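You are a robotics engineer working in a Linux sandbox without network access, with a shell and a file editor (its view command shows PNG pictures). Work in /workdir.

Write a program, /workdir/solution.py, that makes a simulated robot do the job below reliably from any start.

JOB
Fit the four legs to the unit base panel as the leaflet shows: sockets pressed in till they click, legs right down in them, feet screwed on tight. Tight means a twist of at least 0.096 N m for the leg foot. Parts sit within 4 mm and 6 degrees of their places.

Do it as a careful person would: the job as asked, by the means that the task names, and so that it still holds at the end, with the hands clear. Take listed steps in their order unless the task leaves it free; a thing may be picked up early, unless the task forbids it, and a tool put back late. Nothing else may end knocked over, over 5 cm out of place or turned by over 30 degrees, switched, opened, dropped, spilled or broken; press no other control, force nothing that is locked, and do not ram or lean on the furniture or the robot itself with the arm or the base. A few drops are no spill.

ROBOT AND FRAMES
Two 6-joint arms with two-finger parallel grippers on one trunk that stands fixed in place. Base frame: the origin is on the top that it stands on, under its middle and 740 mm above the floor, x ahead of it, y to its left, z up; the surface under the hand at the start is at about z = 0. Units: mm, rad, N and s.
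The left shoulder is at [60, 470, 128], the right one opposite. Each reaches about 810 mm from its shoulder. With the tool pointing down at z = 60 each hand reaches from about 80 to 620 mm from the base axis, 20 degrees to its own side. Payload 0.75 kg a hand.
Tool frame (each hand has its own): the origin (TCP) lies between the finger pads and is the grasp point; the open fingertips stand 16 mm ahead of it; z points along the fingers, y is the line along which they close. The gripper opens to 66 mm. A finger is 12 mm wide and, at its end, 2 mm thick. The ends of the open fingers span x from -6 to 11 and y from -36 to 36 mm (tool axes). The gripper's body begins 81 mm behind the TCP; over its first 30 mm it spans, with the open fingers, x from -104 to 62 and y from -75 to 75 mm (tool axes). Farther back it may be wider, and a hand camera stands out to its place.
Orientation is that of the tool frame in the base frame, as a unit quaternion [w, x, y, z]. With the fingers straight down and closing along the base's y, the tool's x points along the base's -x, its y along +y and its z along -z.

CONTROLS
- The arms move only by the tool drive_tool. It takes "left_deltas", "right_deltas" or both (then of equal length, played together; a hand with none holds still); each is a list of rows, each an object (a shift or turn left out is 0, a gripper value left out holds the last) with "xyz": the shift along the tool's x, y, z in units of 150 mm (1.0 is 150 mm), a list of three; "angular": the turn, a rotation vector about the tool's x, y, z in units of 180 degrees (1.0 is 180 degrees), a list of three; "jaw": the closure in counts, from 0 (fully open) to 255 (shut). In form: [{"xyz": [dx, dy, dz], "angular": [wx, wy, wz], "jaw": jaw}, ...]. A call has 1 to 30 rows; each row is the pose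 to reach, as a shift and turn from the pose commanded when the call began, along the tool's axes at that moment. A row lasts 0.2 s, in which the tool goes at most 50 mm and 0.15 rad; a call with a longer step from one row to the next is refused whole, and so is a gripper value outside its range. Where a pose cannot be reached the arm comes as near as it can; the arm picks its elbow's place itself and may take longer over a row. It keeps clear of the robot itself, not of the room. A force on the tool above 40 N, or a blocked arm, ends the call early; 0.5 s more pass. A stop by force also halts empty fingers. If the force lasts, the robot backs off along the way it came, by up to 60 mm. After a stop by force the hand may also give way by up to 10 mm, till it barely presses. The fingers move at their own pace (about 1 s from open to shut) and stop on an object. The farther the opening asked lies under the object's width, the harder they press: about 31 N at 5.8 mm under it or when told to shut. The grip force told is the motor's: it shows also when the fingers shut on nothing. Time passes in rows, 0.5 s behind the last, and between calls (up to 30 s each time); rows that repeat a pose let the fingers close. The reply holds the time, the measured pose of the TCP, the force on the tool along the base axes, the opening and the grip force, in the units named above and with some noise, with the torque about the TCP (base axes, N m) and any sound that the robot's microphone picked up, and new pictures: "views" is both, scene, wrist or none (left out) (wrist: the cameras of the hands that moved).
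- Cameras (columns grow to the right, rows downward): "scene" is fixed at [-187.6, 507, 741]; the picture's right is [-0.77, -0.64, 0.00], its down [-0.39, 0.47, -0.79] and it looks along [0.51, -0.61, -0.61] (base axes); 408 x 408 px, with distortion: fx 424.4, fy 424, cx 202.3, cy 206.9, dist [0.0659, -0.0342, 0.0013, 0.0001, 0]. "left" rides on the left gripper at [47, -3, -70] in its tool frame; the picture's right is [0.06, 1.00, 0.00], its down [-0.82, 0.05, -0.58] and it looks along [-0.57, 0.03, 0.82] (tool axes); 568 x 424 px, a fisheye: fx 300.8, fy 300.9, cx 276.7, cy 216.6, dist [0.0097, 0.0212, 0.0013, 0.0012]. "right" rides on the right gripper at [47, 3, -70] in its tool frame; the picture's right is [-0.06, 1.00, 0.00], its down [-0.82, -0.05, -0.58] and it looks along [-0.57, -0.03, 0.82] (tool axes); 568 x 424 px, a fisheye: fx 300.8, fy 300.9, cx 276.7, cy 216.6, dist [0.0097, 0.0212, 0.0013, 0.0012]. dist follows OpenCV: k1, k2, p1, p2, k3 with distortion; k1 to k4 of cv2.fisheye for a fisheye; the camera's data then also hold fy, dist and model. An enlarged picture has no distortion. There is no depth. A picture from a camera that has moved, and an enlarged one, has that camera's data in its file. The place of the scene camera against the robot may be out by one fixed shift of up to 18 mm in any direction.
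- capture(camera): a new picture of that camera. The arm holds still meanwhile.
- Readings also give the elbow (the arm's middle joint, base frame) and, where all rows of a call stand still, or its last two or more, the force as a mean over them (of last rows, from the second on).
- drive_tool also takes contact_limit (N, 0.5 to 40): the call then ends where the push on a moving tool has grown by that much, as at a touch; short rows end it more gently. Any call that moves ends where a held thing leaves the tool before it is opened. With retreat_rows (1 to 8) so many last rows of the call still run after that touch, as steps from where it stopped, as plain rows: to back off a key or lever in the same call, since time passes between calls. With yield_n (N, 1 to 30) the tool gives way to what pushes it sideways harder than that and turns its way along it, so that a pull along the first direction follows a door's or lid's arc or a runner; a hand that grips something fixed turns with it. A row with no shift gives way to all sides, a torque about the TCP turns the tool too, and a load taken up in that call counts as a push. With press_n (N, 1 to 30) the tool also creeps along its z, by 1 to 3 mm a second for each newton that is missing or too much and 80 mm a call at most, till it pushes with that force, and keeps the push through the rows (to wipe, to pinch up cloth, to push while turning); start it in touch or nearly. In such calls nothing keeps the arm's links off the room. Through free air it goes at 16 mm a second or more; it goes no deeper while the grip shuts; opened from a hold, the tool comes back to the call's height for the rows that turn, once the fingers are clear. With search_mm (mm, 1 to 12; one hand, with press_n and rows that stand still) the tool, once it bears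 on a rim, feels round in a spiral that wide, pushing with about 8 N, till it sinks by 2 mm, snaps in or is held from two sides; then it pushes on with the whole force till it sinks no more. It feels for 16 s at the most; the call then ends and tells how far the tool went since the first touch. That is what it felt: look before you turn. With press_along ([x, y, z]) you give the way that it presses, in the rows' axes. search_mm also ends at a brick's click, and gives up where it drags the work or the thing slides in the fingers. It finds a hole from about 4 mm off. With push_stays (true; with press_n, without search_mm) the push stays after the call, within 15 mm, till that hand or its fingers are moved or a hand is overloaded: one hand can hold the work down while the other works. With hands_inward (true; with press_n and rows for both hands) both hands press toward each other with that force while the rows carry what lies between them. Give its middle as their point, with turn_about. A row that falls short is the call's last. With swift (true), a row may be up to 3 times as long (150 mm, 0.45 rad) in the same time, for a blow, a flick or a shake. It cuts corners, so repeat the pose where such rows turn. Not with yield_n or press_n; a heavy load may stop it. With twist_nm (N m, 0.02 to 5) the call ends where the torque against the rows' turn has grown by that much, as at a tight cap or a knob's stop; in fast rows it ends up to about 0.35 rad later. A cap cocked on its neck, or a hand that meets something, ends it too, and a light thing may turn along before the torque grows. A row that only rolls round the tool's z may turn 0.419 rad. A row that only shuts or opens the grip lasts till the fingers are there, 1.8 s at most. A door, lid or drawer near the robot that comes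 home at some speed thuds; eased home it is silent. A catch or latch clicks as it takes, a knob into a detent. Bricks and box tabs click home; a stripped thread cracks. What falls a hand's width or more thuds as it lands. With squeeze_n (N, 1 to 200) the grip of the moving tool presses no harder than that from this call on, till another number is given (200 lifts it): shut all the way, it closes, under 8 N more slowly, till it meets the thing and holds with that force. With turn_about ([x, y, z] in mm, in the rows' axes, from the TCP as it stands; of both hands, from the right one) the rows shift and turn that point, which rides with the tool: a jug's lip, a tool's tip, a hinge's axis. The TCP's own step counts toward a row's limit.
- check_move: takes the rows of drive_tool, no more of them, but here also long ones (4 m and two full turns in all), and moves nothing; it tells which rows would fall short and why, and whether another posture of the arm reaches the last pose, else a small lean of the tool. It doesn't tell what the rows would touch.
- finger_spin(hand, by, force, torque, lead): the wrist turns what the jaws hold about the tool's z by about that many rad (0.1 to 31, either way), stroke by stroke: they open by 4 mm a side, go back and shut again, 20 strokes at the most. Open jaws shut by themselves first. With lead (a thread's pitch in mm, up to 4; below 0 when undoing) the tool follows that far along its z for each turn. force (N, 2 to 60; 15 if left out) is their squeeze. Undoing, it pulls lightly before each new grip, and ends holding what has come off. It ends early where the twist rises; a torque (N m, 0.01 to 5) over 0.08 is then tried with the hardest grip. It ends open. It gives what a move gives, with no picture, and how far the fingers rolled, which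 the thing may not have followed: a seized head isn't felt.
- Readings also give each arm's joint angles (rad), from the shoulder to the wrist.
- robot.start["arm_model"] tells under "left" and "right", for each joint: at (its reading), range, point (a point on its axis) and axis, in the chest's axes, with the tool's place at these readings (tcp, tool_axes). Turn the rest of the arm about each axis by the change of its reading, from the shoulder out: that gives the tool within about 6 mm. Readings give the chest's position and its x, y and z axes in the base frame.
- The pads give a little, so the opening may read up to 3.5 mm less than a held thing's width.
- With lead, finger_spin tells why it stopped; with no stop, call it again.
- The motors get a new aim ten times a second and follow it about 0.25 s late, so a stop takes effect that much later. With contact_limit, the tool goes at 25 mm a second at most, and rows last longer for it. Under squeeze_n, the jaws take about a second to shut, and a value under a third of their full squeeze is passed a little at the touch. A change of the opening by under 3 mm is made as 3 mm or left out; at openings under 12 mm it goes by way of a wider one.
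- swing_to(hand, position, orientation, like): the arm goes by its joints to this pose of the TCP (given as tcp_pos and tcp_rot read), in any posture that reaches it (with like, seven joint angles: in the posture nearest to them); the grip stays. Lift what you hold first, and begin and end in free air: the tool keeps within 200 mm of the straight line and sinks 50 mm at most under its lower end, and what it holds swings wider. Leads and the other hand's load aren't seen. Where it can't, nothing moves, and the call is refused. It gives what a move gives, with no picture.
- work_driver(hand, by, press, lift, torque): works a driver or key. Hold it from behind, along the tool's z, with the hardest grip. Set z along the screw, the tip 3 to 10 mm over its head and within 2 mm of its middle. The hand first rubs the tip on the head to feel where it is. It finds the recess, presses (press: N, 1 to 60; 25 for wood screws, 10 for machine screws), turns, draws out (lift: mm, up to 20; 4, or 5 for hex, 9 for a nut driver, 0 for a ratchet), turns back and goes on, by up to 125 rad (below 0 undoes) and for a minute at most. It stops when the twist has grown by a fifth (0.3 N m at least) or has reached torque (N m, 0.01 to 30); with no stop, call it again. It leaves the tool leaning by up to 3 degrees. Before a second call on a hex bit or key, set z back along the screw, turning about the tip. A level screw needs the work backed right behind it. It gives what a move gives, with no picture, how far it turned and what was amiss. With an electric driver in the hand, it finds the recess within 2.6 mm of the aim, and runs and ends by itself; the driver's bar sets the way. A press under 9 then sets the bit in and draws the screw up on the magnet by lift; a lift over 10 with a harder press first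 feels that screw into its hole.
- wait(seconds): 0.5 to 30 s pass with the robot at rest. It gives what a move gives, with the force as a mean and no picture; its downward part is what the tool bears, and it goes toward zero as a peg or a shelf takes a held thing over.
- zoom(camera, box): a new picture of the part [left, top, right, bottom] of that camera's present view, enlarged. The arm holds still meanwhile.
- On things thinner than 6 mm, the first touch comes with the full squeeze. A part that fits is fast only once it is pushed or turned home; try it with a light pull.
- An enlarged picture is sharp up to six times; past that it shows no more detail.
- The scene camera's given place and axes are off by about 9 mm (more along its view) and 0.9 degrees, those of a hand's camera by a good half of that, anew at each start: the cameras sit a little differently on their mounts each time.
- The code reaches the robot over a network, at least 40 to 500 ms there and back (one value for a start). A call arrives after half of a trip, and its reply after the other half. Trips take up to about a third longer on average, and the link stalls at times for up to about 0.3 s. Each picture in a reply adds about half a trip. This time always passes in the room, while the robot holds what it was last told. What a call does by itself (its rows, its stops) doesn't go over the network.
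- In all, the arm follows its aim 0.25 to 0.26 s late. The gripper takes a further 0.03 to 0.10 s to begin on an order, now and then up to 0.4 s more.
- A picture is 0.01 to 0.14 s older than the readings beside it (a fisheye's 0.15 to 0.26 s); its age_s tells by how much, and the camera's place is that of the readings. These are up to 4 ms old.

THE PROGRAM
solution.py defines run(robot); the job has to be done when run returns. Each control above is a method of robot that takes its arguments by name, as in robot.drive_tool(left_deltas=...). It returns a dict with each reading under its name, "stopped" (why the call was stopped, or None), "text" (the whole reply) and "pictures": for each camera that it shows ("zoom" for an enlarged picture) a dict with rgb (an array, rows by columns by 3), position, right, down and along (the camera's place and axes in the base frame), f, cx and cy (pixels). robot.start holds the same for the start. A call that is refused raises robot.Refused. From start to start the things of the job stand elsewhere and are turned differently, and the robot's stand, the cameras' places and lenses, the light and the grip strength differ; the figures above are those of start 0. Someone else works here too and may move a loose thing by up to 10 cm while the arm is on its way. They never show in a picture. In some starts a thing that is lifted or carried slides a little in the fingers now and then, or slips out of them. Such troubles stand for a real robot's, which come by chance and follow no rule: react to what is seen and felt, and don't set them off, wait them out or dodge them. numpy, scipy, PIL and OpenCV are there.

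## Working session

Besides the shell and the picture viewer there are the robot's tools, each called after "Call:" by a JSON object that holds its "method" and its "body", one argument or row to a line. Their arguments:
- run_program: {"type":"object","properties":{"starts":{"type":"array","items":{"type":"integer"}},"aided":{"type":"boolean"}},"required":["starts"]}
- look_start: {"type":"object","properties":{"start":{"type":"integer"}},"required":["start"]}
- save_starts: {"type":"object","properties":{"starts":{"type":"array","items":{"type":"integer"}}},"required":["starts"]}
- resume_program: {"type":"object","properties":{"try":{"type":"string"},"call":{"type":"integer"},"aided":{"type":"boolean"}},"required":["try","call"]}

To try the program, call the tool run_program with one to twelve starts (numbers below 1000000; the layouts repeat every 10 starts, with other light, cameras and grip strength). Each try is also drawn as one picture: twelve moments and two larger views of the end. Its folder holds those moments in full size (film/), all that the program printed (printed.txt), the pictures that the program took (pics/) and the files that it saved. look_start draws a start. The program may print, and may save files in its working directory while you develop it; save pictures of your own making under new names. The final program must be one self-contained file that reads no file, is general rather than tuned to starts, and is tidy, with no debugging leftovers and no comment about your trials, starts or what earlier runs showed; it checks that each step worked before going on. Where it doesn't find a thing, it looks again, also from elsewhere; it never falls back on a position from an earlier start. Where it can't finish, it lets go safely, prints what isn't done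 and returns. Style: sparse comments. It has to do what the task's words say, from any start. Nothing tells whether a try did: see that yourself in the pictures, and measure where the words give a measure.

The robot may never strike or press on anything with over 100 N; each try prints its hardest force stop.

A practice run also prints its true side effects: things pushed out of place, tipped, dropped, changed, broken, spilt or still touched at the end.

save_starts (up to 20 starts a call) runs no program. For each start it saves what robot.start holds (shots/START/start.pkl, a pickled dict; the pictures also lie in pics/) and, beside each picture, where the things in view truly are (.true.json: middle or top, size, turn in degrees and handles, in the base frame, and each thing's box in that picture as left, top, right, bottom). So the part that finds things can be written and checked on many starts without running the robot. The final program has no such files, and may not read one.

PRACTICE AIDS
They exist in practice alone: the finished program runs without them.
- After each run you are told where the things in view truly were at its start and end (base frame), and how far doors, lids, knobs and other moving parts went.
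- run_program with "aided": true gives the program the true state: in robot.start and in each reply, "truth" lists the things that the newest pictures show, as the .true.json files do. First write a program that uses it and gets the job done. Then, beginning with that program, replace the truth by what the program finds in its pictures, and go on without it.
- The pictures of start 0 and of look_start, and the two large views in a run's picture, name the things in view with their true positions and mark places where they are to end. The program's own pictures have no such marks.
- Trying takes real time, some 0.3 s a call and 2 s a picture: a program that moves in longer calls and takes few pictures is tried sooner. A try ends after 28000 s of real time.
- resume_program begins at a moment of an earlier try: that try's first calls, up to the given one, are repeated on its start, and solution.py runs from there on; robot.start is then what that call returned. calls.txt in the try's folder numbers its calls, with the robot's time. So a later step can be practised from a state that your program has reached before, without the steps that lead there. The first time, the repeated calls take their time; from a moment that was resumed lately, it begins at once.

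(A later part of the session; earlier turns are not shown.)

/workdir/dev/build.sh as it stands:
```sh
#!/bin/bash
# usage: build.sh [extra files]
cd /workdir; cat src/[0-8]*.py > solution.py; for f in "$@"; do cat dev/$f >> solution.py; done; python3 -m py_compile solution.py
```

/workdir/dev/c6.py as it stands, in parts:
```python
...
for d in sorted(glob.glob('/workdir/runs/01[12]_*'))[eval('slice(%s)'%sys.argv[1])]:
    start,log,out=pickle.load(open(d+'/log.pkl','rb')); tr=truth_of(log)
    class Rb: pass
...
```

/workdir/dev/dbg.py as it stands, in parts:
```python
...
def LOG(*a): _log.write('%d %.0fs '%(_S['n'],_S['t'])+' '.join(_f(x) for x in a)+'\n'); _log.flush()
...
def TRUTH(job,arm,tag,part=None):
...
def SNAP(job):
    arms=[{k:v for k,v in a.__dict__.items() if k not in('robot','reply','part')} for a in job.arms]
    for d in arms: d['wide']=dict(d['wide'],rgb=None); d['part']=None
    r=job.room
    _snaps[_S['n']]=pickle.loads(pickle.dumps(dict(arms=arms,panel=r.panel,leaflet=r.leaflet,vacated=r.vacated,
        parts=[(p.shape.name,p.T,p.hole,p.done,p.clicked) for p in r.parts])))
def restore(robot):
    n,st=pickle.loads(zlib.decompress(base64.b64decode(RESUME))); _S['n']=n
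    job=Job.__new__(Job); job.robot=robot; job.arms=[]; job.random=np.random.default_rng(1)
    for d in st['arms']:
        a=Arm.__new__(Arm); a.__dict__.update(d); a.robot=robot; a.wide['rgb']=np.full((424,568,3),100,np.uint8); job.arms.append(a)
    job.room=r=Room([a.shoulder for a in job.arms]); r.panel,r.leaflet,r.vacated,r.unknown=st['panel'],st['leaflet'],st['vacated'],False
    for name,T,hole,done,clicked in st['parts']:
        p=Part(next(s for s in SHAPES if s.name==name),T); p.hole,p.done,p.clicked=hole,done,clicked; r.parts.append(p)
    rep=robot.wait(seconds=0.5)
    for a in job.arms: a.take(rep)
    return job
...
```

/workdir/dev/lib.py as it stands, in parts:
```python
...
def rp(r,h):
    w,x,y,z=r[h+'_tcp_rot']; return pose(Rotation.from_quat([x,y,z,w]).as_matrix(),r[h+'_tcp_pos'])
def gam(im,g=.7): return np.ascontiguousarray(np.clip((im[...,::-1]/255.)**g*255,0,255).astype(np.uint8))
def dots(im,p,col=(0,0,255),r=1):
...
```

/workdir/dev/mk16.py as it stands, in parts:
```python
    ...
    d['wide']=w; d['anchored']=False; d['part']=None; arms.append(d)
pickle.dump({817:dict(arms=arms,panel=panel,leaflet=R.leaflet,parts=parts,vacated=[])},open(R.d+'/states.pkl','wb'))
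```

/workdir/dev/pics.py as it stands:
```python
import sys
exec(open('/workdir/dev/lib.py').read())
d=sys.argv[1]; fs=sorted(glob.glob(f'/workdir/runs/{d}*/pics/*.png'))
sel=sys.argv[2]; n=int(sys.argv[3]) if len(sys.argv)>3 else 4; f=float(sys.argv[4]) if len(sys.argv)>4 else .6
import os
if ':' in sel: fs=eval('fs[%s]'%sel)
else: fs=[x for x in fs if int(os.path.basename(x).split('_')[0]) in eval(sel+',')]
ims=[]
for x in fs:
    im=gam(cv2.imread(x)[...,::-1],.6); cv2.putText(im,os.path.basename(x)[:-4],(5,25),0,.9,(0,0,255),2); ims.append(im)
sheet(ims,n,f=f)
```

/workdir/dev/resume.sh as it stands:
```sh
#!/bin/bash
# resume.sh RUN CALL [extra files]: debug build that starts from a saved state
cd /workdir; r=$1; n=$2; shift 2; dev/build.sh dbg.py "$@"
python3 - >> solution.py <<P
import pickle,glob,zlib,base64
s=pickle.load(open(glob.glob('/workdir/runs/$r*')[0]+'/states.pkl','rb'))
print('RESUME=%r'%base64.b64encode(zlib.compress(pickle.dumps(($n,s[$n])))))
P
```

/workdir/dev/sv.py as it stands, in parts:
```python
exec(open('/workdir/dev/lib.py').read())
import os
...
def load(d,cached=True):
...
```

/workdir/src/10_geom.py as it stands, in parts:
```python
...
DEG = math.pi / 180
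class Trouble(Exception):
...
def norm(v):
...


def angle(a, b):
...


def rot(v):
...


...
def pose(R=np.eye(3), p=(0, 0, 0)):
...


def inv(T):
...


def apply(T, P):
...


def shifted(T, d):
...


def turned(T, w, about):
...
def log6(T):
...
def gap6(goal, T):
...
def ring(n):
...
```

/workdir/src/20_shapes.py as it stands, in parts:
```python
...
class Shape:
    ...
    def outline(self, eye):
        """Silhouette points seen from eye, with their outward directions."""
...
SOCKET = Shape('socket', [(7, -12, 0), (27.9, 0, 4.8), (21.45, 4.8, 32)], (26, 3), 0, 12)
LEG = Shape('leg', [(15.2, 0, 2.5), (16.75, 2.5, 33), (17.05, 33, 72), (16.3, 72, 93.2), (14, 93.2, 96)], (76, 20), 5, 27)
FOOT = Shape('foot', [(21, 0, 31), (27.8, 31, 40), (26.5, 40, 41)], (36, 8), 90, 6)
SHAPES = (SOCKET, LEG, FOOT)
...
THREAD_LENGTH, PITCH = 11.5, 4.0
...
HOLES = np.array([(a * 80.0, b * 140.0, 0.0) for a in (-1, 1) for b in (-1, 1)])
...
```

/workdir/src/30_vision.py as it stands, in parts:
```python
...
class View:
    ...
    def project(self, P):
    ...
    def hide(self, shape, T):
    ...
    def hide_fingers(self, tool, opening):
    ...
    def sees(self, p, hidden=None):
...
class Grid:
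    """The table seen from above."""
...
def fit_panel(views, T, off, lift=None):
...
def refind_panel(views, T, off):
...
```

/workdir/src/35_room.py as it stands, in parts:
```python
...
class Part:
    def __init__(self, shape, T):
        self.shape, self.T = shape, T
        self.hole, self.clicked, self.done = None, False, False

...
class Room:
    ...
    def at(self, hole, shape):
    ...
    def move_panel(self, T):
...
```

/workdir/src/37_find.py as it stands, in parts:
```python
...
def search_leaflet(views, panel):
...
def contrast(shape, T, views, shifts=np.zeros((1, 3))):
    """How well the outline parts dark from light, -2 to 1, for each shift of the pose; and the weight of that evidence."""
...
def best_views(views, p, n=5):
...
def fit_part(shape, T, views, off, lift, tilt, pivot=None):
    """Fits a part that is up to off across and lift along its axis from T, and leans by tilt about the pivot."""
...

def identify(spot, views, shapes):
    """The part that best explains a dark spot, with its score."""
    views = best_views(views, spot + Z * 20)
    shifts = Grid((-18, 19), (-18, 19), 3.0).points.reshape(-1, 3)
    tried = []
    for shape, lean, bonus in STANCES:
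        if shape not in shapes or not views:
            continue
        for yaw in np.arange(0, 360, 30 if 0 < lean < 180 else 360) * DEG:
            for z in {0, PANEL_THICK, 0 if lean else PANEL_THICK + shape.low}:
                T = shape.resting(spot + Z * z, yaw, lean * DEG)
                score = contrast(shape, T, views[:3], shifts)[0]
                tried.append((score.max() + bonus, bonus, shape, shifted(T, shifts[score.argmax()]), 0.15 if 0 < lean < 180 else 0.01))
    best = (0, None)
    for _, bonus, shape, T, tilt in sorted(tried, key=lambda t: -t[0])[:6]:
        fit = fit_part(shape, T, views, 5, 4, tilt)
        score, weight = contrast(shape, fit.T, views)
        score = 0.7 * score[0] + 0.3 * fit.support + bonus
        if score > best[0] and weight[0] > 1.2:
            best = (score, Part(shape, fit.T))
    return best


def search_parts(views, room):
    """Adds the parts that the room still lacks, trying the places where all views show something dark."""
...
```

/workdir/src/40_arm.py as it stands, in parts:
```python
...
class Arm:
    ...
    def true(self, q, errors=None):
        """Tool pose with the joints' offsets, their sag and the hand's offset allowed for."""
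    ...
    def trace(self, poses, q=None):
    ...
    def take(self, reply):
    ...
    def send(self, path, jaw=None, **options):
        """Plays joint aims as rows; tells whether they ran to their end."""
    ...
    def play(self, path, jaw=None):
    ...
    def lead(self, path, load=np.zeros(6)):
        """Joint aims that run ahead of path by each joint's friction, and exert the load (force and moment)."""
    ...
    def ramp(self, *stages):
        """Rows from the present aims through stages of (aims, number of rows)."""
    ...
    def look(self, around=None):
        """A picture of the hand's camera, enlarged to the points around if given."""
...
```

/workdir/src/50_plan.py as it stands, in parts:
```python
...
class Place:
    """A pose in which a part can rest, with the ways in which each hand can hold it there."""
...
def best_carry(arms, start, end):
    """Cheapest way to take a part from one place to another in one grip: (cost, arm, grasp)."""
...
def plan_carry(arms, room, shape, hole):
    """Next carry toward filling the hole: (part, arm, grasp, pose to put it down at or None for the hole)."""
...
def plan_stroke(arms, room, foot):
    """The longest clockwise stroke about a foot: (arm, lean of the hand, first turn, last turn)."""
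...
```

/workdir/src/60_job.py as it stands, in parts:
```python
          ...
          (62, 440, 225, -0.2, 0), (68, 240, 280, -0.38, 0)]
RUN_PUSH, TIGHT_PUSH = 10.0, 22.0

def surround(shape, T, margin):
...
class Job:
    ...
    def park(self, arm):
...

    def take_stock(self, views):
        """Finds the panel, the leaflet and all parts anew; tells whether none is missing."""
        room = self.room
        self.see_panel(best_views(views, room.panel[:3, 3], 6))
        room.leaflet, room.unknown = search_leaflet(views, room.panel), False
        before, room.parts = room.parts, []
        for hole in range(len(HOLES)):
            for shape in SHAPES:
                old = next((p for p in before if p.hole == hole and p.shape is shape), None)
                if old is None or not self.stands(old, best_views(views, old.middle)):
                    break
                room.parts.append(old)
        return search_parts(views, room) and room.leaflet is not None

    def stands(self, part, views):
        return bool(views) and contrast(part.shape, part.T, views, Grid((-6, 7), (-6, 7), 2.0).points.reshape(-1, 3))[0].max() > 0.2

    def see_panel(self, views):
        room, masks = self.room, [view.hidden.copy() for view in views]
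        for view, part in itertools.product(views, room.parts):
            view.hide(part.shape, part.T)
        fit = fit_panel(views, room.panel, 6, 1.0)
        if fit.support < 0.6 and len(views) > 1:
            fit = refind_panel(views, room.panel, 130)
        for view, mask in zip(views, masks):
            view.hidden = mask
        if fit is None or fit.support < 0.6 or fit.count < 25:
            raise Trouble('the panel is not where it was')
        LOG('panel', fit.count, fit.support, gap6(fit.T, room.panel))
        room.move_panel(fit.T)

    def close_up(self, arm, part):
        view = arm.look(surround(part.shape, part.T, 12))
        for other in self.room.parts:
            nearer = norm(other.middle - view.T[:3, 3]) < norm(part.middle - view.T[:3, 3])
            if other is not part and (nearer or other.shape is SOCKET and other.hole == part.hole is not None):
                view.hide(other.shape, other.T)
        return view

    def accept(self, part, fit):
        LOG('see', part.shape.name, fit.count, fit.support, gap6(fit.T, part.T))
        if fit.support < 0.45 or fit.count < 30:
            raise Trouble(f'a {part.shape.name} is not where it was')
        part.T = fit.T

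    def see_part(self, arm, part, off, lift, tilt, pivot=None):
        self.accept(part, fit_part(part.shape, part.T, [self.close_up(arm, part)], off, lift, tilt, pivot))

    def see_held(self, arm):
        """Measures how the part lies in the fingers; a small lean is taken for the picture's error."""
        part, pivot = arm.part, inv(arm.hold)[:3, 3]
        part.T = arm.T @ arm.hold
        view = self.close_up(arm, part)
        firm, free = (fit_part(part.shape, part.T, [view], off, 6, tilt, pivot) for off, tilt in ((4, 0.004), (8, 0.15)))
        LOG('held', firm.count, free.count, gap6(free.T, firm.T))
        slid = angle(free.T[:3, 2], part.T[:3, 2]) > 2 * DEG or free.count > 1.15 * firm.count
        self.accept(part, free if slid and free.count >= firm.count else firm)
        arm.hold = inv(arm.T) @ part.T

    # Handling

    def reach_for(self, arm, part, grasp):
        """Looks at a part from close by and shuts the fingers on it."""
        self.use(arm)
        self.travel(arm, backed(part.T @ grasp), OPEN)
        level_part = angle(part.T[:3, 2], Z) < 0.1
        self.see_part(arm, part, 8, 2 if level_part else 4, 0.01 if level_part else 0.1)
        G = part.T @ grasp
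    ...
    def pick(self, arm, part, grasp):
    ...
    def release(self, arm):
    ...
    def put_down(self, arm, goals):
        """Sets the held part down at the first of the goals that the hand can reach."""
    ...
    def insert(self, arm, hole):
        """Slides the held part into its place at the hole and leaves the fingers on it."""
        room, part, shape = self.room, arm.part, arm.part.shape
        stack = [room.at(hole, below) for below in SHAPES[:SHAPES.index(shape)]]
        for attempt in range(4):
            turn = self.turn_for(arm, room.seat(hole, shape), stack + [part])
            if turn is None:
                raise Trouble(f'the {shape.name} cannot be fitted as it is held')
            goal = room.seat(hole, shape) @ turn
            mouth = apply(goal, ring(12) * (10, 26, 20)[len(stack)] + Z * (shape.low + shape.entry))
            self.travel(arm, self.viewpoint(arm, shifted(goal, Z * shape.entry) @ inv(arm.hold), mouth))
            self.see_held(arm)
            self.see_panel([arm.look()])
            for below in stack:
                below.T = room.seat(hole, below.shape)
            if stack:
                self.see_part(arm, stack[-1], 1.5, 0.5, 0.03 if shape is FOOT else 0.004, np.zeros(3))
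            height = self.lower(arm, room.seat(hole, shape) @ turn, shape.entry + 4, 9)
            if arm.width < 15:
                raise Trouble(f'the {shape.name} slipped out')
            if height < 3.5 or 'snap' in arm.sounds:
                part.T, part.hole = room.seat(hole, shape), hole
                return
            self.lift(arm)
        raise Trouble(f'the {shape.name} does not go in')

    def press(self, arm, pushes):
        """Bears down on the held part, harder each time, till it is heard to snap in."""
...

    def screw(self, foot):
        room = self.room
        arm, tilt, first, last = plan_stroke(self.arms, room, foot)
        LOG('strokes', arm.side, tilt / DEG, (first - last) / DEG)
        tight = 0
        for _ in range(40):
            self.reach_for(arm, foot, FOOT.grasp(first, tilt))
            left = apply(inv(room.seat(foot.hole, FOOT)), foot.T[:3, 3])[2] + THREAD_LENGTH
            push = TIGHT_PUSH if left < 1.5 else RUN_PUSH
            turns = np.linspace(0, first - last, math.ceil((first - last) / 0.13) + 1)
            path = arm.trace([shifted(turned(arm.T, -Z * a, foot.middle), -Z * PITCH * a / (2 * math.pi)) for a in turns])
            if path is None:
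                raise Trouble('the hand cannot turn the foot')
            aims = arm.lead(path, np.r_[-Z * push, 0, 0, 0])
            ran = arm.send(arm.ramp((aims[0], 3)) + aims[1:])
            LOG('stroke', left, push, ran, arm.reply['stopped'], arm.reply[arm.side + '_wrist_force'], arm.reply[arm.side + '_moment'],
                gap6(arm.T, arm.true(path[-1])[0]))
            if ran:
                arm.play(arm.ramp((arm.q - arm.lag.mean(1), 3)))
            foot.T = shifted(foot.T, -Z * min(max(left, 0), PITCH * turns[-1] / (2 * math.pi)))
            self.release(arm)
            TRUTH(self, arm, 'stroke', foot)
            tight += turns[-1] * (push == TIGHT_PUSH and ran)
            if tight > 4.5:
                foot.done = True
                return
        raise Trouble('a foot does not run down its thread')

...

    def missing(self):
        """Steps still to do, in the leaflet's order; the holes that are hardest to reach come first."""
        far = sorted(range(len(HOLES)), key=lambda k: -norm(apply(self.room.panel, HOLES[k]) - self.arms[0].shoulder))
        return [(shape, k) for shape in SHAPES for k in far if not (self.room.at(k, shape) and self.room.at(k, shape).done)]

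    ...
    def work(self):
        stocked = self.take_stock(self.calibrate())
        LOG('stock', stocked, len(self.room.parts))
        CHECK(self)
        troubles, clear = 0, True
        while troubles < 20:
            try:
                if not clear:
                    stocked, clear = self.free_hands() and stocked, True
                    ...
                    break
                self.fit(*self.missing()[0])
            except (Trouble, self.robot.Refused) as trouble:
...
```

```bash
cd /workdir; python3 - <<'E'
p='src/60_job.py'; s=open(p).read()
a=s.index("    def take_stock"); b=s.index("    def close_up")
s=s[:a]+'''    def take_stock(self, views):
        """Finds the panel, the leaflet and all parts anew; tells whether none is missing."""
        room, near = self.room, best_views(views, self.room.panel[:3, 3], 6)
        if not self.see_panel(near) and not self.see_panel(near, 130):
            raise Trouble('the panel is not to be seen')
        leaflet = search_leaflet(views, room.panel)
        room.leaflet, room.unknown = room.leaflet if leaflet is None else leaflet, False
        before, room.parts = room.parts, []
        for hole in range(len(HOLES)):
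            for part in search_stack(views, room.panel @ pose(p=HOLES[hole])):
                old = next((p for p in before if p.hole == hole and p.shape is part.shape), None)
                part.hole, part.done = hole, bool(old and old.done) or part.shape is LEG
                room.parts.append(part)
        room.parts += [p for p in before if p.hole is None and still_there(p, views)]
        return search_parts(views, room) and room.leaflet is not None

    def see_panel(self, views, off=0):
        room, masks = self.room, [view.hidden.copy() for view in views]
        for view, part in itertools.product(views, room.parts):
            view.hide(part.shape, part.T)
        fit = refind_panel(views, room.panel, off) if off else fit_panel(views, room.panel, 6, 1.0)
        for view, mask in zip(views, masks):
            view.hidden = mask
        LOG('panel', fit and (fit.count, round(fit.support, 2)), fit and gap6(fit.T, room.panel))
        if fit is None or fit.support < 0.6 or fit.count < 25 * len(views):
            return False
        room.move_panel(fit.T)
        return True

'''+s[b:]
s=s.replace('''            self.see_panel([arm.look()])
            for below in stack:
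                below.T = room.seat(hole, below.shape)
            if stack:
                self.see_part(arm, stack[-1], 1.5, 0.5, 0.03 if shape is FOOT else 0.004, np.zeros(3))
''','''            known = self.see_panel([arm.look()])
            for below in stack:
                below.T = room.seat(hole, below.shape)
            if stack:
                self.see_part(arm, stack[-1], 1.5 if known else 5, 0.5, 0.03 if shape is FOOT else 0.004, np.zeros(3))
            elif not known:
                raise Trouble('the panel is not where it was')
''')
a=s.index("    def screw"); b=s.index("    def missing")
s=s[:a]+'''    def stroke(self, arm, foot, turn, load, **options):
        """Turns the gripped foot clockwise under the load and lets go; tells whether the turn ran to its end."""
        turns = np.linspace(0, turn, math.ceil(turn / 0.13) + 1)
        path = arm.trace([shifted(turned(arm.T, -Z * a, foot.middle), -Z * PITCH * a / (2 * math.pi)) for a in turns])
        if path is None:
            raise Trouble('the hand cannot turn the foot')
        aims = arm.lead(path, load)
        ran = arm.send(arm.ramp((aims[0], 3)) + aims[1:], **options)
        LOG('stroke', self.thread_left(foot), ran, arm.reply[arm.side + '_wrist_force'], arm.reply[arm.side + '_moment'],
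            gap6(arm.T, arm.true(path[-1])[0]))
        if ran:
            arm.play(arm.ramp((arm.q - arm.lag.mean(1), 3)))
        foot.T = shifted(foot.T, -Z * np.clip(self.thread_left(foot), 0, PITCH * turn / (2 * math.pi)))
        self.release(arm)
        TRUTH(self, arm, 'stroke', foot)
        return ran

    def thread_left(self, foot):
        return foot.T[2, 3] - self.room.panel[2, 3] - LEG.seat - FOOT.seat + THREAD_LENGTH

    def screw(self, foot):
        arm, tilt, first, last = plan_stroke(self.arms, self.room, foot)
        LOG('strokes', arm.side, tilt / DEG, (first - last) / DEG)
        for _ in range(20):
            if self.thread_left(foot) < 3.6:
                foot.done = True
                return
            self.reach_for(arm, foot, FOOT.grasp(first, tilt))
            self.stroke(arm, foot, first - last, np.r_[-Z * RUN_PUSH, 0, 0, 0])
        raise Trouble('a foot does not run down its thread')

    def place(self, shape, hole):
        """Carries a part to the hole, or to a stop on the way there."""
        part, arm, grasp, stop = plan_carry(self.arms, self.room, shape, hole)
        LOG('---- carry', shape.name, hole, arm.side, part.middle, angle(grasp[:3, 2], -Z) / DEG, stop is not None and stop[:3, 3])
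        self.pick(arm, part, grasp)
        if stop is not None:
            return self.put_down(arm, [stop])
        self.insert(arm, hole)
        self.settle(arm, part)

    def press_again(self, socket):
        place = Place(self.room, SOCKET, socket.T, [socket])
        cost, arm, grasp = best_carry(self.arms, place, place)
        if arm is None:
            raise Trouble('no hand reaches the socket')
        self.reach_for(arm, socket, grasp)
        arm.sounds = ''
        self.settle(arm, socket)

    def settle(self, arm, part):
        """Presses the part home, lets go and checks how it sits."""
        seat = self.room.seat(part.hole, part.shape)
        clicked = self.press(arm, {SOCKET: (19, 25, 30), LEG: (8,), FOOT: ()}[part.shape])
        part.done = clicked or part.shape is LEG
        self.release(arm)
        self.see_part(arm, part, 5, 4, 0.02)
        TRUTH(self, arm, 'placed', part)
        if abs(part.T[2, 3] - seat[2, 3]) > 7:
            raise Trouble(f'the {part.shape.name} is not home')

    def advance(self, shape, hole):
        """Does the next thing toward having that part fitted at the hole."""
        part = self.room.at(hole, shape)
        SNAP(self)
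        if part is None:
            self.place(shape, hole)
        elif shape is FOOT:
            self.screw(part)
        else:
            self.press_again(part)

'''+s[b:]
s=s.replace("self.fit(*self.missing()[0])","self.advance(*self.missing()[0])")
s=s.replace("RUN_PUSH, TIGHT_PUSH = 10.0, 22.0","RUN_PUSH = 10.0")
open(p,'w').write(s)
p='src/37_find.py'; s=open(p).read()
s=s.replace('''def identify(''','''def refit(shape, T, views, lift):
    """The part's pose near T, and the contrast of its outline there."""
    views, shifts = best_views(views, apply(T, shape.middle)), Grid((-6, 7), (-6, 7), 2.0).points.reshape(-1, 3)
    if not views:
        return T, -1
    T = fit_part(shape, shifted(T, shifts[contrast(shape, T, views, shifts)[0].argmax()]), views, 5, lift, 0.02).T
    return T, contrast(shape, T, views)[0][0]


def still_there(part, views):
    part.T, score = refit(part.shape, part.T, views, 2)
    return score > 0.55


def search_stack(views, hole):
    """The parts that stand on one another at a hole's pose, lowest first."""
    seats = [shifted(hole, Z * z) for z in np.cumsum([shape.seat for shape in SHAPES])]
    for n, lower, least in ((2, (0, 4, 8, THREAD_LENGTH), 0.4), (1, (0,), 0.15), (0, (0,), 0.4)):
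        T, score = max((refit(SHAPES[n], shifted(seats[n], -Z * z), views, 5) for z in lower), key=lambda r: r[1])
        if score > least and norm((T - seats[n])[:2, 3]) < 5 and T[2, 3] < seats[n][2, 3] + 5:
            return [Part(shape, seat) for shape, seat in zip(SHAPES, seats[:n] + [T])]
    return []


def identify(''')
open(p,'w').write(s)
p='src/35_room.py'; s=open(p).read()
s=s.replace("self.hole, self.clicked, self.done = None, False, False","self.hole, self.done = None, False")
open(p,'w').write(s)
p='dev/dbg.py'; s=open(p).read()
s=s.replace("p.done,p.clicked) for","p.done,0) for").replace("p.hole,p.done,p.clicked=hole,done,clicked","p.hole,p.done=hole,done")
open(p,'w').write(s)
E
cat > dev/t2.py <<'E'
def MAIN(job):
    job.room.at(3,FOOT).done=True
    while job.missing(): job.advance(*job.missing()[0])
    for a in job.arms: job.park(a)
E
dev/resume.sh 016 817 t2.py
```

```text
(no output)
```

Call:
{"method": "resume_program", "body": {
  "try": "016_start0",
  "call": 817,
  "aided": true
}}

```text
start 0: the program ran to its end; ended at 1138 s after 38 calls; force stops 0; side effects: leg foot is still touched; picture: runs/018_start0/film.png
truly, at the start (base frame, mm): unit leg middle [376.0, -496.0, 48.0], turned 143.0 degrees; unit leg middle [270.0, -415.0, 48.0], turned -88.0 degrees; unit leg middle [475.0, -380.0, 48.0], turned -103.0 degrees; unit leg middle [568.0, -394.0, 48.0], turned -180.0 degrees; leg socket middle [439.0, 293.0, 22.0], turned 123.0 degrees; leg foot middle [417.0, -670.0, 21.0], turned -141.0 degrees; leg socket middle [501.0, 120.0, 22.0], turned 113.0 degrees; leg foot middle [149.0, -296.0, 21.0], turned -32.0 degrees; leg socket middle [274.0, 215.0, 22.0], turned -89.0 degrees; leg foot middle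 [493.0, -486.0, 21.0], turned -34.0 degrees; leg socket middle [338.0, 138.0, 28.0], turned -90.0 degrees; leg foot middle [689.0, -534.0, 21.0], turned 80.0 degrees; unit base panel middle [400.0, -150.0, 9.0], turned -90.0 degrees
truly, at the end (base frame, mm): unit leg middle [319.0, -289.0, 71.0], turned 179.0 degrees; unit leg middle [479.0, -287.0, 71.0], turned -74.0 degrees; unit leg middle [259.0, 24.0, 125.0], turned -54.0 degrees; unit leg middle [478.0, -7.0, 71.0], turned -156.0 degrees; leg socket middle [319.0, -289.0, 28.0], turned 79.0 degrees; leg foot middle [417.0, -670.0, 21.0], turned -141.0 degrees; leg socket middle [477.0, -8.0, 28.0], turned 102.0 degrees; leg foot middle [149.0, -296.0, 21.0], turned -32.0 degrees; leg socket middle [479.0, -288.0, 28.0], turned 22.0 degrees; leg foot middle [264.0, 28.0, 187.0], turned 21.0 degrees; leg socket middle [317.0, -9.0, 28.0], turned -103.0 degrees; leg foot middle [478.0, -7.0, 122.0], turned 135.0 degrees; unit base panel middle [398.0, -148.0, 9.0], turned -90.0 degrees
  self.accept(part, free if slid and free.count >= firm.count else firm)
    ~~~~~~~~~~~^^^^^^^^^^^^^^^^^^^^^^^^^^^^^^^^^^^^^^^^^^^^^^^^^^^^^^^^^^^
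  File "solution.py", line 1185, in accept
    raise Trouble(f'a {part.shape.name} is not where it was')
<run_path>.Trouble: a foot is not where it was

calls 855 t 1137.9 missing 3
```

```bash
cd /workdir; cat > dev/lg.sh <<'E'
#!/bin/bash
# lg.sh RUN FROM-pattern [extra grep -v args]: compact log
r=$1; p=$2; shift 2
sed -n "/$p/,\$p" /workdir/runs/$r*/log.txt | grep -v -e '^  [ F]' -e '^Trace' "$@" | sed "s/; panel.*; DIFF/ DIFF/; s/; panel.*//; s/\.0\([],]\)/\1/g; s/^\([0-9]*\) [0-9]*s /\1 /; s/  */ /g; s/'//g" | cut -c1-170
E
dev/lg.sh 018 carry; ls runs/018_start0/pics | grep png; python3 dev/pics.py 018 '-7:' 4 .55
```

```text
818 ---- carry foot 1 right [ 490.2 -487. 20.9] 15.00 False
822 see foot 113 1.00 [-0.7 0.4 0.6 -0.3 0. -0. ]
829 at [ 0.2 0.5 0.3 -0.3 0.2 0.2]
833 held 106 105 [-0. -0. 0. -0.2 0.2 0. ]
833 see foot 106 1.00 [ 0. -0.4 -0.2 -0. 0. 0. ]
836 held 36 48 [-1.1 -2.7 1.2 -3.5 -0.8 -0. ]
836 see foot 48 0.47 [-2.2 -5.6 2.3 -3.6 -0.8 -0. ]
837 panel (79, np.float64(0.95)) [-0.9 0.6 -0.6 0.1 0. 0.2]
838 see leg 73 0.85 [ 0.1 0.5 0.2 0.3 0.7 -0. ]
845 over [-2.2 -2. -9.2 -2.1 1.8 -0.2]
846 truth over foot [322, -3, 139] y26 t3; leg [318, -9, 71] y-48 t0; socket [317, -9, 28] y-103 t0 DIFF 74
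847 sunk 0 17.41
848 sunk 3 12.74
849 sunk 3 12.50
850 sunk 6 12.40
851 sunk 9 12.20
855 held 25 30 [-0.4 -0.2 0.2 -0.1 1.9 -0. ]
855 see foot 30 0.29 [-0.9 0.1 0.5 -0.1 1.9 -0. ]
855 Traceback (most recent call last):
<run_path>.Trouble: a foot is not where it was

874_scene.png
879_zoom.png
890_zoom.png
893_zoom.png
894_right.png
895_zoom.png
903_scene.png
912_zoom.png
```

View /workdir/v/z.png

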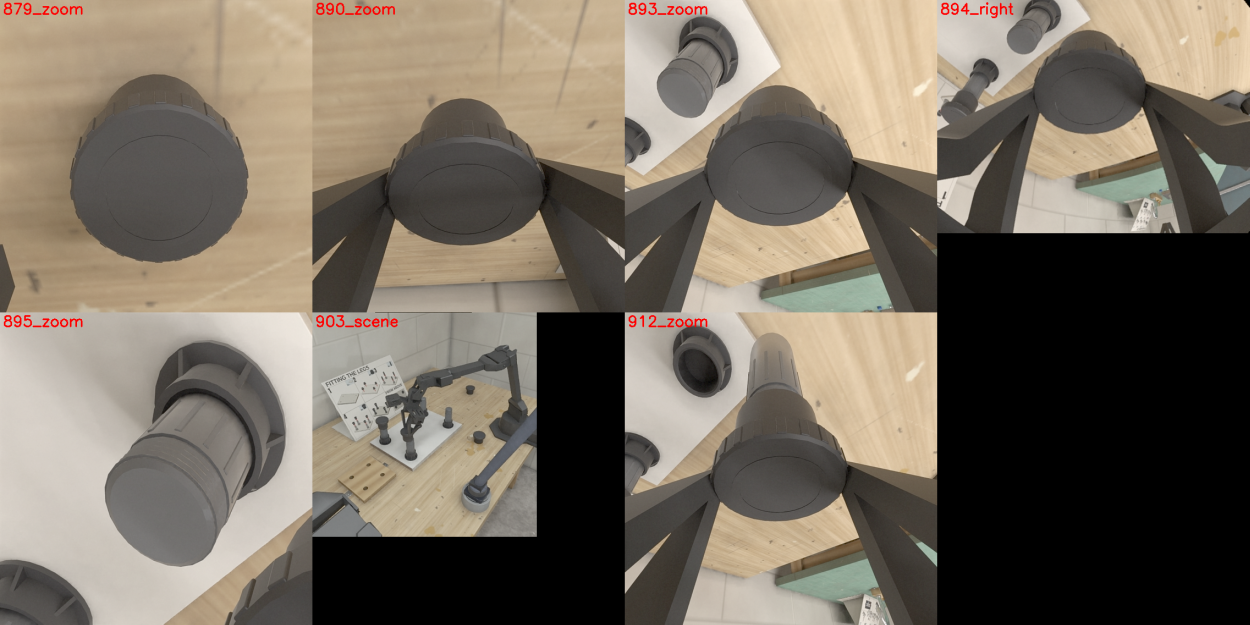

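```bash
cd /workdir; cat > dev/jr.py <<'E'
exec(open('/workdir/dev/lib.py').read())
import os
class Run:
    def __init__(s,d):
        s.d=d=glob.glob('/workdir/runs/'+d+'*')[0]; s.log=pickle.load(open(d+'/log.pkl','rb')); s.arms={}
        s.n0=int(open(d+'/n0.txt').read()) if os.path.exists(d+'/n0.txt') else 0
        s.states=pickle.load(open(d+'/states.pkl','rb')); st=s.states[max(s.states)]; s.panel=st['panel']; s.parts=st['parts']
        for dic in st['arms']:
            a=Arm.__new__(Arm); a.__dict__.update(dic); s.arms[a.side]=a; a.wide['rgb']=np.full((424,568,3),100,np.uint8)
        fs=[f for f in sorted(glob.glob(d+'/pics/*.png'),key=lambda f:int(os.path.basename(f).split('_')[0]))]
        ks=[i for i,(n,kw,r) in enumerate(s.log) if n in('capture','zoom')]
        s.files={k+1+s.n0:f for k,f in zip(ks,fs[len(fs)-len(ks):])}
    def call(s,n): return s.log[n-1-s.n0]
    def room(s,n):
        st=s.states[max(k for k in s.states if k<=n)]; r=Room([a.shoulder for a in s.arms.values()]); r.panel,r.leaflet,r.vacated,r.unknown=st['panel'],st['leaflet'],st['vacated'],False
        for name,T,hole,done,_ in st['parts']:
            p=Part(next(x for x in SHAPES if x.name==name),T); p.hole,p.done=hole,done; r.parts.append(p)
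        return r
    def arm(s,n,side):
        a=s.arms[side]
        r=next(r for _,_,r in s.log[:n-s.n0][::-1] if side+'_tcp_pos' in r); a.take(r); return a
    def view(s,n):
        f=s.files[n]; pic=json.load(open(f[:-4]+'.json')); pic['rgb']=cv2.imread(f)[...,::-1]
        if 'f' not in pic: pic['f']=pic['fx']
        a=s.arm(n,s.call(n)[1]['camera']); v=View(pic,a.T@a.mount,a.q); v.hide_fingers(a.T,a.width); v.tool=a.T; v.width=a.width
        return v
    def survey(s,a,b): return [s.view(n) for n in s.files if a<n<=b and s.call(n)[0]=='capture' and s.call(n)[1]['camera']!='scene']
    def sheet(s,ns,cols=4,f=.5):
        ims=[]
        for n in ns:
            im=gam(cv2.imread(s.files[n])[...,::-1],.6); cv2.putText(im,str(n),(5,25),0,.9,(0,0,255),2); ims.append(im)
        sheet(ims,cols,f=f)
def overlay(v,S,T,col=(0,0,255),im=None):
    im=gam(v.rgb,.6) if im is None else im
    p=v.project(apply(T,S.outline(apply(inv(T),v.T[:3,3]))[0])); dots(im,p[v.sees(p)],col); return im
E
cat > dev/s2.py <<'E'
exec(open('/workdir/dev/jr.py').read())
R=Run('018'); print(list(R.files))
room=R.room(818); foot=min((p for p in room.parts if p.shape is FOOT),key=lambda p:norm(p.middle-(490,-487,21)))
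hold=inv(R.arm(830,'right').T)@foot.T
ims=[]
for n in (833,836,855):
    v=R.view(n); res=[]; t0=time.time()
    for dx,dz,th in itertools.product((-9,0,9),(-9,0,9),(-.2,0,.2)):
        H=pose(rot(Y*th),(dx,0,dz))@hold
        f=fit_part(FOOT,v.tool@H,[v],8,8,.15,inv(H)[:3,3]); res.append((f.count,round(f.support,2),f))
    res.sort(key=lambda r:-r[0])
    for c,s,f in res[:12:3]: print(n,v.width,c,s,log6(inv(v.tool)@f.T@inv(hold))*[1,1,1,57,57,57],round(time.time()-t0,1))
    ims.append(overlay(v,FOOT,res[0][2].T))
sheet(ims,3,f=.7)
for n in range(830,838): print(n,R.call(n)[0],R.call(n)[2].get('right_width'),R.call(n)[2].get('right_finger_force'),len(R.call(n)[1].get('right_deltas',[])))
E
python3 dev/s2.py
```

```text
[822, 833, 836, 837, 838, 846, 855]
833 53.7 105 1.0 [ 0.57  0.26 -0.06  0.5   0.24 -0.14] 0.4
833 53.7 105 1.0 [ 0.58  0.26 -0.07  0.5   0.22 -0.13] 0.4
833 53.7 105 1.0 [ 0.59  0.26 -0.07  0.49  0.21 -0.13] 0.4
833 53.7 104 1.0 [ 0.57  0.26 -0.06  0.49  0.26 -0.18] 0.4
836 53.7 122 1.0 [ 4.16  0.19  8.71  0.18  0.4  -0.06] 0.4
836 53.7 120 1.0 [ 4.19  0.13  8.71  0.08  0.34 -0.02] 0.4
836 53.7 114 0.93 [ 4.78  0.17  8.59  0.11 -0.82 -0.03] 0.4
836 53.7 62 0.63 [  2.91   0.28 -11.    -3.67 -12.22   0.61] 0.4
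855 53.7 115 0.97 [ 3.48  0.1   7.57  1.11  8.11 -0.42] 0.4
855 53.7 82 0.73 [ 3.69  0.2   6.52  1.78  9.66 -0.68] 0.4
855 53.7 74 0.64 [ 7.9  -1.67  6.26 -1.13  0.58  0.18] 0.4
855 53.7 61 0.54 [-3.01 -0.21 13.    0.87 12.11 -0.33] 0.4
830 drive_tool 53.7 31.9 1
831 drive_tool 53.7 31.0 6
832 drive_tool 53.7 31.3 1
833 zoom None None 0
834 drive_tool 53.7 31.1 25
835 drive_tool 53.7 31.2 1
836 zoom None None 0
837 capture None None 0
```

View /workdir/v/z.png

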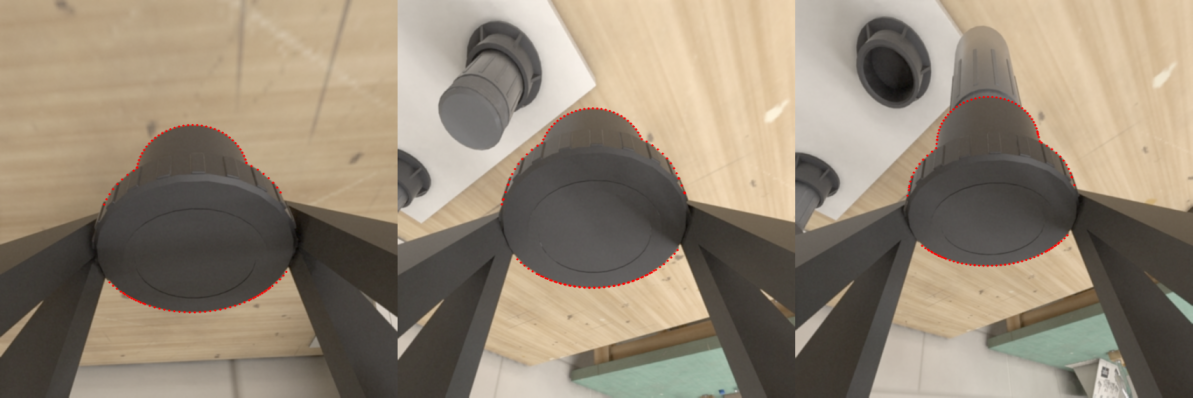

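```bash
cd /workdir; python3 - <<'E'
p='src/60_job.py'; s=open(p).read()
a=s.index("    def close_up"); b=s.index("    # Handling")
s=s[:a]+'''    def close_up(self, arm, part):
        view = arm.look(surround(part.shape, part.T, 16))
        for other in self.room.parts:
            nearer = norm(other.middle - view.T[:3, 3]) < norm(part.middle - view.T[:3, 3])
            if other is not part and (nearer or other.shape is SOCKET and other.hole == part.hole is not None):
                view.hide(other.shape, other.T)
        return view

    def accept(self, part, fit):
        LOG('see', part.shape.name, fit.count, fit.support, gap6(fit.T, part.T))
        if fit.support < 0.5 or fit.count < 30:
            raise Trouble(f'a {part.shape.name} is not where it was')
        part.T = fit.T

    def see_part(self, arm, part, off, lift, tilt, pivot=None):
        view = self.close_up(arm, part)
        shifts = np.vstack([np.zeros(3), ring(6) * 1.3 * off])
        fits = [fit_part(part.shape, shifted(part.T, d), [view], off, lift, tilt, pivot) for d in shifts]
        self.accept(part, max(fits, key=lambda fit: fit.count * (1 if fit is fits[0] else 0.85)))

    def see_held(self, arm):
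        """Measures how the part lies in the fingers; a small lean is taken for the picture's error."""
        part, pivot = arm.part, inv(arm.hold)[:3, 3]
        part.T = arm.T @ arm.hold
        view = self.close_up(arm, part)
        slides = [pose(rot(Y * a), (x, 0, z)) for a in (0, -0.25, 0.25) for x in (0, -9, 9) for z in (0, -9, 9)]
        free = max((fit_part(part.shape, arm.T @ S @ arm.hold, [view], 8, 8, 0.15, pivot) for S in slides), key=lambda fit: fit.count)
        firm = fit_part(part.shape, shifted(part.T, apply(free.T, pivot) - arm.T[:3, 3]), [view], 4, 6, 0.004, pivot)
        LOG('held', firm.count, free.count, gap6(free.T, firm.T))
        leans = angle(free.T[:3, 2], part.T[:3, 2]) > 2 * DEG or free.count > 1.15 * firm.count
        self.accept(part, free if leans and free.count > firm.count + 2 else firm)
        arm.hold = inv(arm.T) @ part.T

'''+s[b:]
s=s.replace('''            height = self.lower(arm, room.seat(hole, shape) @ turn, shape.entry + 4, 9)
            if arm.width < 15:
                raise Trouble(f'the {shape.name} slipped out')
            if height < 3.5 or 'snap' in arm.sounds:
                part.T, part.hole = room.seat(hole, shape), hole
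                return
''','''            goal = room.seat(hole, shape) @ turn
            height = self.lower(arm, goal, shape.entry + 4, 9)
            if arm.width < 15:
                raise Trouble(f'the {shape.name} slipped out')
            if height > 3 and 'snap' not in arm.sounds:
                self.see_held(arm)
                height = part.T[2, 3] - goal[2, 3]
            if height < 3.5 or 'snap' in arm.sounds:
                part.T, part.hole = room.seat(hole, shape), hole
                return
''')
open(p,'w').write(s)
E
dev/resume.sh 016 817 t2.py
```

```text
(no output)
```

Call:
{"method": "resume_program", "body": {
  "try": "016_start0",
  "call": 817,
  "aided": true
}}

```text
start 0: the program ran to its end; ended at 1689 s after 380 calls; force stops 0; side effects: none; picture: runs/019_start0/film.png
truly, at the start (base frame, mm): unit leg middle [376.0, -496.0, 48.0], turned 143.0 degrees; unit leg middle [270.0, -415.0, 48.0], turned -88.0 degrees; unit leg middle [475.0, -380.0, 48.0], turned -103.0 degrees; unit leg middle [568.0, -394.0, 48.0], turned -180.0 degrees; leg socket middle [439.0, 293.0, 22.0], turned 123.0 degrees; leg foot middle [417.0, -670.0, 21.0], turned -141.0 degrees; leg socket middle [501.0, 120.0, 22.0], turned 113.0 degrees; leg foot middle [149.0, -296.0, 21.0], turned -32.0 degrees; leg socket middle [274.0, 215.0, 22.0], turned -89.0 degrees; leg foot middle [493.0, -486.0, 21.0], turned -34.0 degrees; leg socket middle [338.0, 138.0, 28.0], turned -90.0 degrees; leg foot middle [689.0, -534.0, 21.0], turned 80.0 degrees; unit base panel middle [400.0, -150.0, 9.0], turned -90.0 degrees
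truly, at the end (base frame, mm): unit leg middle [318.0, -290.0, 71.0], turned 159.0 degrees; unit leg middle [478.0, -289.0, 71.0], turned -94.0 degrees; unit leg middle [317.0, -9.0, 71.0], turned -64.0 degrees; unit leg middle [477.0, -8.0, 71.0], turned -156.0 degrees; leg socket middle [318.0, -289.0, 28.0], turned 79.0 degrees; leg foot middle [478.0, -289.0, 123.0], turned 44.0 degrees; leg socket middle [477.0, -9.0, 28.0], turned 102.0 degrees; leg foot middle [318.0, -290.0, 123.0], turned 86.0 degrees; leg socket middle [478.0, -289.0, 28.0], turned 22.0 degrees; leg foot middle [317.0, -9.0, 122.0], turned 81.0 degrees; leg socket middle [317.0, -9.0, 28.0], turned -103.0 degrees; leg foot middle [477.0, -8.0, 122.0], turned 135.0 degrees; unit base panel middle [398.0, -149.0, 9.0], turned -90.0 degrees
calls 1197 t 1689.4 missing 0
```

```bash
cd /workdir; dev/lg.sh 019 carry -e ' at ' -e 'see foot 1' -e 'held 1' | cut -c1-125
```

```text
818 ---- carry foot 1 right [ 490.2 -487. 20.9] 15.00 False
837 panel (90, np.float64(1.0)) [-1. -0.1 -0.4 0.1 0. 0.1]
838 see leg 67 0.85 [-0. 0.7 0.2 0.3 0.7 0. ]
845 over [ 0.9 0.2 0.3 -0.5 0.5 -0.3]
846 truth over foot [319, -8, 142] y26 t1; leg [318, -9, 71] y-48 t0; socket [317, -9, 28] y-103 t0 DIFF 74
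847 sunk 0 6.63
848 sunk 3 1.45
849 sunk 3 1.34
850 sunk 6 1.14
854 see foot 96 1.00 [-2.5 -1.1 1.9 -0.3 -0.5 0. ]
855 truth placed foot [317, -9, 134] y26 t0; leg [317, -9, 71] y-50 t0; socket [317, -9, 28] y-103 t0 DIFF 76
855 strokes right 30.00 170.00
867 stroke 14.31 True [-0.1, -12.3, 10.2] [0.43, -0.57, 0.18] [-7.6 3.5 0.3 2.8 3.7 -1. ]
871 truth stroke foot [317, -9, 132] y-146 t0; leg [317, -9, 71] y-54 t0; socket [317, -9, 28] y-103 t0 DIFF 268
884 stroke 12.45 True [-1.5, -14.5, 10.7] [0.42, -0.4, 0.18] [-8. 3.1 0.3 2.9 3.8 -0.8]
888 truth stroke foot [317, -9, 130] y43 t0; leg [317, -9, 71] y-57 t0; socket [317, -9, 28] y-103 t0 DIFF 100
901 stroke 10.54 True [-1.6, -14.2, 11.4] [0.3, -0.53, 0.18] [-7.5 3.3 0. 2.9 3.9 -0.9]
905 truth stroke foot [317, -9, 128] y-127 t0; leg [317, -9, 71] y-58 t0; socket [317, -9, 28] y-103 t0 DIFF 291
918 stroke 8.67 True [-0.6, -11, 10.7] [0.72, -0.55, 0.22] [-7.1 5.1 -0.9 3.3 3.9 -0.9]
922 truth stroke foot [317, -9, 126] y61 t0; leg [317, -9, 71] y-59 t0; socket [317, -9, 28] y-103 t0 DIFF 120
935 stroke 6.79 True [-1.5, -15.8, 11.5] [0.24, -0.51, 0.15] [-6.5 2.8 -1.5 2.5 3.9 -1.1]
939 truth stroke foot [317, -9, 124] y-109 t0; leg [317, -9, 71] y-61 t0; socket [317, -9, 28] y-103 t0 DIFF 312
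952 stroke 4.69 True [-1.2, -16, 12.2] [0.19, -0.45, 0.22] [-5.3 1.9 -0.9 2.5 3.8 -1.4]
956 truth stroke foot [317, -9, 122] y81 t0; leg [317, -9, 71] y-63 t0; socket [317, -9, 28] y-103 t0 DIFF 144
956 ---- carry foot 2 right [ 412.1 -671. 20.5] 0.00 False
959 see foot 92 0.90 [ 0.7 0.6 1.2 -0.1 0. 0. ]
970 held 82 89 [-0.9 0.8 0.8 1.2 1.3 -0. ]
970 see foot 82 1.00 [-0.7 -0. 1.3 0. 0. 0. ]
973 held 76 70 [-1.3 -0.8 0.8 -5.2 5.1 0.4]
973 see foot 76 0.92 [ 0.1 0.6 0.3 -0. -0. 0. ]
974 panel (66, np.float64(1.0)) [ 0.1 0. -0. -0. -0. 0.2]
975 see leg 62 0.91 [-0.2 0.2 0.2 -0.9 0.3 -0. ]
982 over [ 0.1 0. 0.1 -0.1 0.6 0. ]
983 truth over foot [480, -287, 142] y-86 t1; leg [479, -287, 71] y-74 t0; socket [479, -288, 28] y22 t0 DIFF 348
984 sunk 0 4.47
985 sunk 0 1.68
986 sunk 0 1.59
987 sunk 3 0.78
991 see foot 83 1.00 [-0.1 -1.7 1.7 -0.4 -0. 0. ]
992 truth placed foot [479, -288, 134] y-86 t0; leg [479, -288, 71] y-74 t0; socket [479, -288, 28] y22 t0 DIFF 348
992 strokes right 0.00 190.00
995 see foot 81 0.94 [ 0.1 -1. -0.7 0.2 -0.1 0. ]
1004 stroke 12.42 True [19.7, 8, 9.3] [0.01, -0.09, 0.03] [-0.4 0.9 -0.4 0.6 -0.2 -0.2]
1008 truth stroke foot [479, -288, 132] y84 t0; leg [479, -288, 71] y-78 t0; socket [479, -288, 28] y22 t0 DIFF 162
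1012 see foot 72 0.86 [-0.7 0.5 -0. 0.1 -0. 0. ]
1021 stroke 10.31 True [7.7, 2.7, 4.6] [0.34, -0.63, 0.05] [-0.3 0.5 -0.2 0.5 -0.4 -0.2]
1025 truth stroke foot [479, -288, 129] y-106 t0; leg [479, -288, 71] y-83 t0; socket [479, -288, 28] y22 t0 DIFF 337
1029 see foot 79 0.93 [ 0.2 -1.2 1.4 0.1 0. -0. ]
1038 stroke 9.62 True [7.8, 3.2, 21.1] [0.14, 0.28, 0.02] [ 0.2 1.9 -1. 0.1 -0.1 0.3]
1042 truth stroke foot [478, -288, 127] y64 t0; leg [478, -288, 71] y-86 t0; socket [479, -288, 28] y22 t0 DIFF 150
1046 see foot 79 0.93 [-0. 0.6 -0.5 -0. 0. -0. ]
1055 stroke 6.96 True [6.3, 1.3, 20.5] [0.04, 0.01, 0.02] [ 0.1 1.4 -0.7 0.7 0.1 0. ]
1059 truth stroke foot [479, -288, 125] y-126 t0; leg [479, -288, 71] y-90 t0; socket [479, -288, 28] y22 t0 DIFF 324
1063 see foot 79 0.95 [-0.4 0.1 0.2 0.1 -0.1 0. ]
1072 stroke 5.09 True [5.7, 2.5, 19.2] [0.19, 0.16, 0.04] [-0.1 2.2 -0.6 -0. -0.3 0.3]
1076 truth stroke foot [478, -288, 123] y44 t0; leg [478, -288, 71] y-94 t0; socket [479, -288, 28] y22 t0 DIFF 138
1076 ---- carry foot 0 right [ 148.3 -295.3 21.7] 0.00 False
1090 held 78 90 [-0.9 -1.1 0.8 -1.7 1.3 0. ]
1090 see foot 90 0.97 [-1.3 -1.9 2.3 -1.7 1.3 0. ]
1093 held 89 87 [ 0.6 0.2 -0.4 0.3 -1.2 -0.1]
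1093 see foot 89 0.97 [ 1.6 0.3 0.2 0. -0. 0. ]
1094 panel (142, np.float64(1.0)) [-0.4 -0.1 -0.2 0. -0.1 -0. ]
1095 see leg 52 0.98 [ 0.3 0.1 0.1 -0.1 0.7 0. ]
1102 over [-0.3 -0.7 0.5 0.1 0.4 -0.5]
1103 truth over foot [321, -287, 141] y-46 t2; leg [319, -289, 71] y179 t0; socket [319, -289, 28] y79 t0 DIFF 135
1104 sunk 0 1.95
1105 sunk 0 1.72
1106 sunk 3 1.52
1107 sunk 6 1.40
1108 sunk 9 1.31
1112 see foot 83 0.99 [-1.2 -0.6 2.6 0.1 -0. -0. ]
1113 truth placed foot [319, -289, 134] y-46 t0; leg [319, -289, 71] y179 t0; socket [319, -289, 28] y79 t0 DIFF 135
1113 strokes right 0.00 190.00
1116 see foot 84 1.00 [ 0.5 -1. -0.9 0.1 -0. -0. ]
1125 stroke 12.86 True [-2.3, -0.5, 9.1] [0.74, -0.76, 0.1] [-1.1 1.5 -0.3 0.3 -0.1 0.6]
1129 truth stroke foot [319, -289, 132] y125 t0; leg [319, -289, 71] y176 t0; socket [319, -289, 28] y79 t0 DIFF 309
1132 see foot 81 0.96 [-0.2 0.2 1.3 0.1 0. -0. ]
1141 stroke 12.03 True [-4.1, -3.5, 2.7] [0.36, -0.34, 0.03] [-0.3 2.4 -1.1 -0.1 0.3 0.4]
1145 truth stroke foot [318, -290, 129] y-65 t0; leg [318, -290, 71] y170 t0; socket [319, -289, 28] y79 t0 DIFF 125
1149 see foot 81 0.96 [-0.3 -0.9 -0.1 0. 0. -0. ]
1158 stroke 9.77 True [0.9, 2, 9.5] [0.78, -0.66, 0.05] [-1.1 1.9 -0.6 0.3 -0.3 0.5]
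1162 truth stroke foot [318, -290, 127] y105 t0; leg [318, -290, 71] y167 t0; socket [319, -289, 28] y79 t0 DIFF 298
1166 see foot 81 0.96 [ 0. 0.2 -0.2 -0. 0.1 0. ]
1175 stroke 7.42 True [1.5, 2.1, 10] [0.6, -0.61, 0.03] [-1.1 1.1 -1.2 0.1 -0. 0.5]
1179 truth stroke foot [319, -289, 125] y-85 t0; leg [319, -289, 71] y163 t0; socket [318, -289, 28] y79 t0 DIFF 112
1183 see foot 80 0.95 [ 0.3 0.3 0.3 0.1 0.1 -0. ]
1192 stroke 5.61 True [-5.8, -4.4, 3.8] [0.47, -0.41, 0.06] [-1.2 1.9 -0.2 0.4 0.1 0.6]
1196 truth stroke foot [318, -290, 123] y86 t0; leg [318, -290, 71] y159 t0; socket [318, -289, 28] y79 t0 DIFF 287
```

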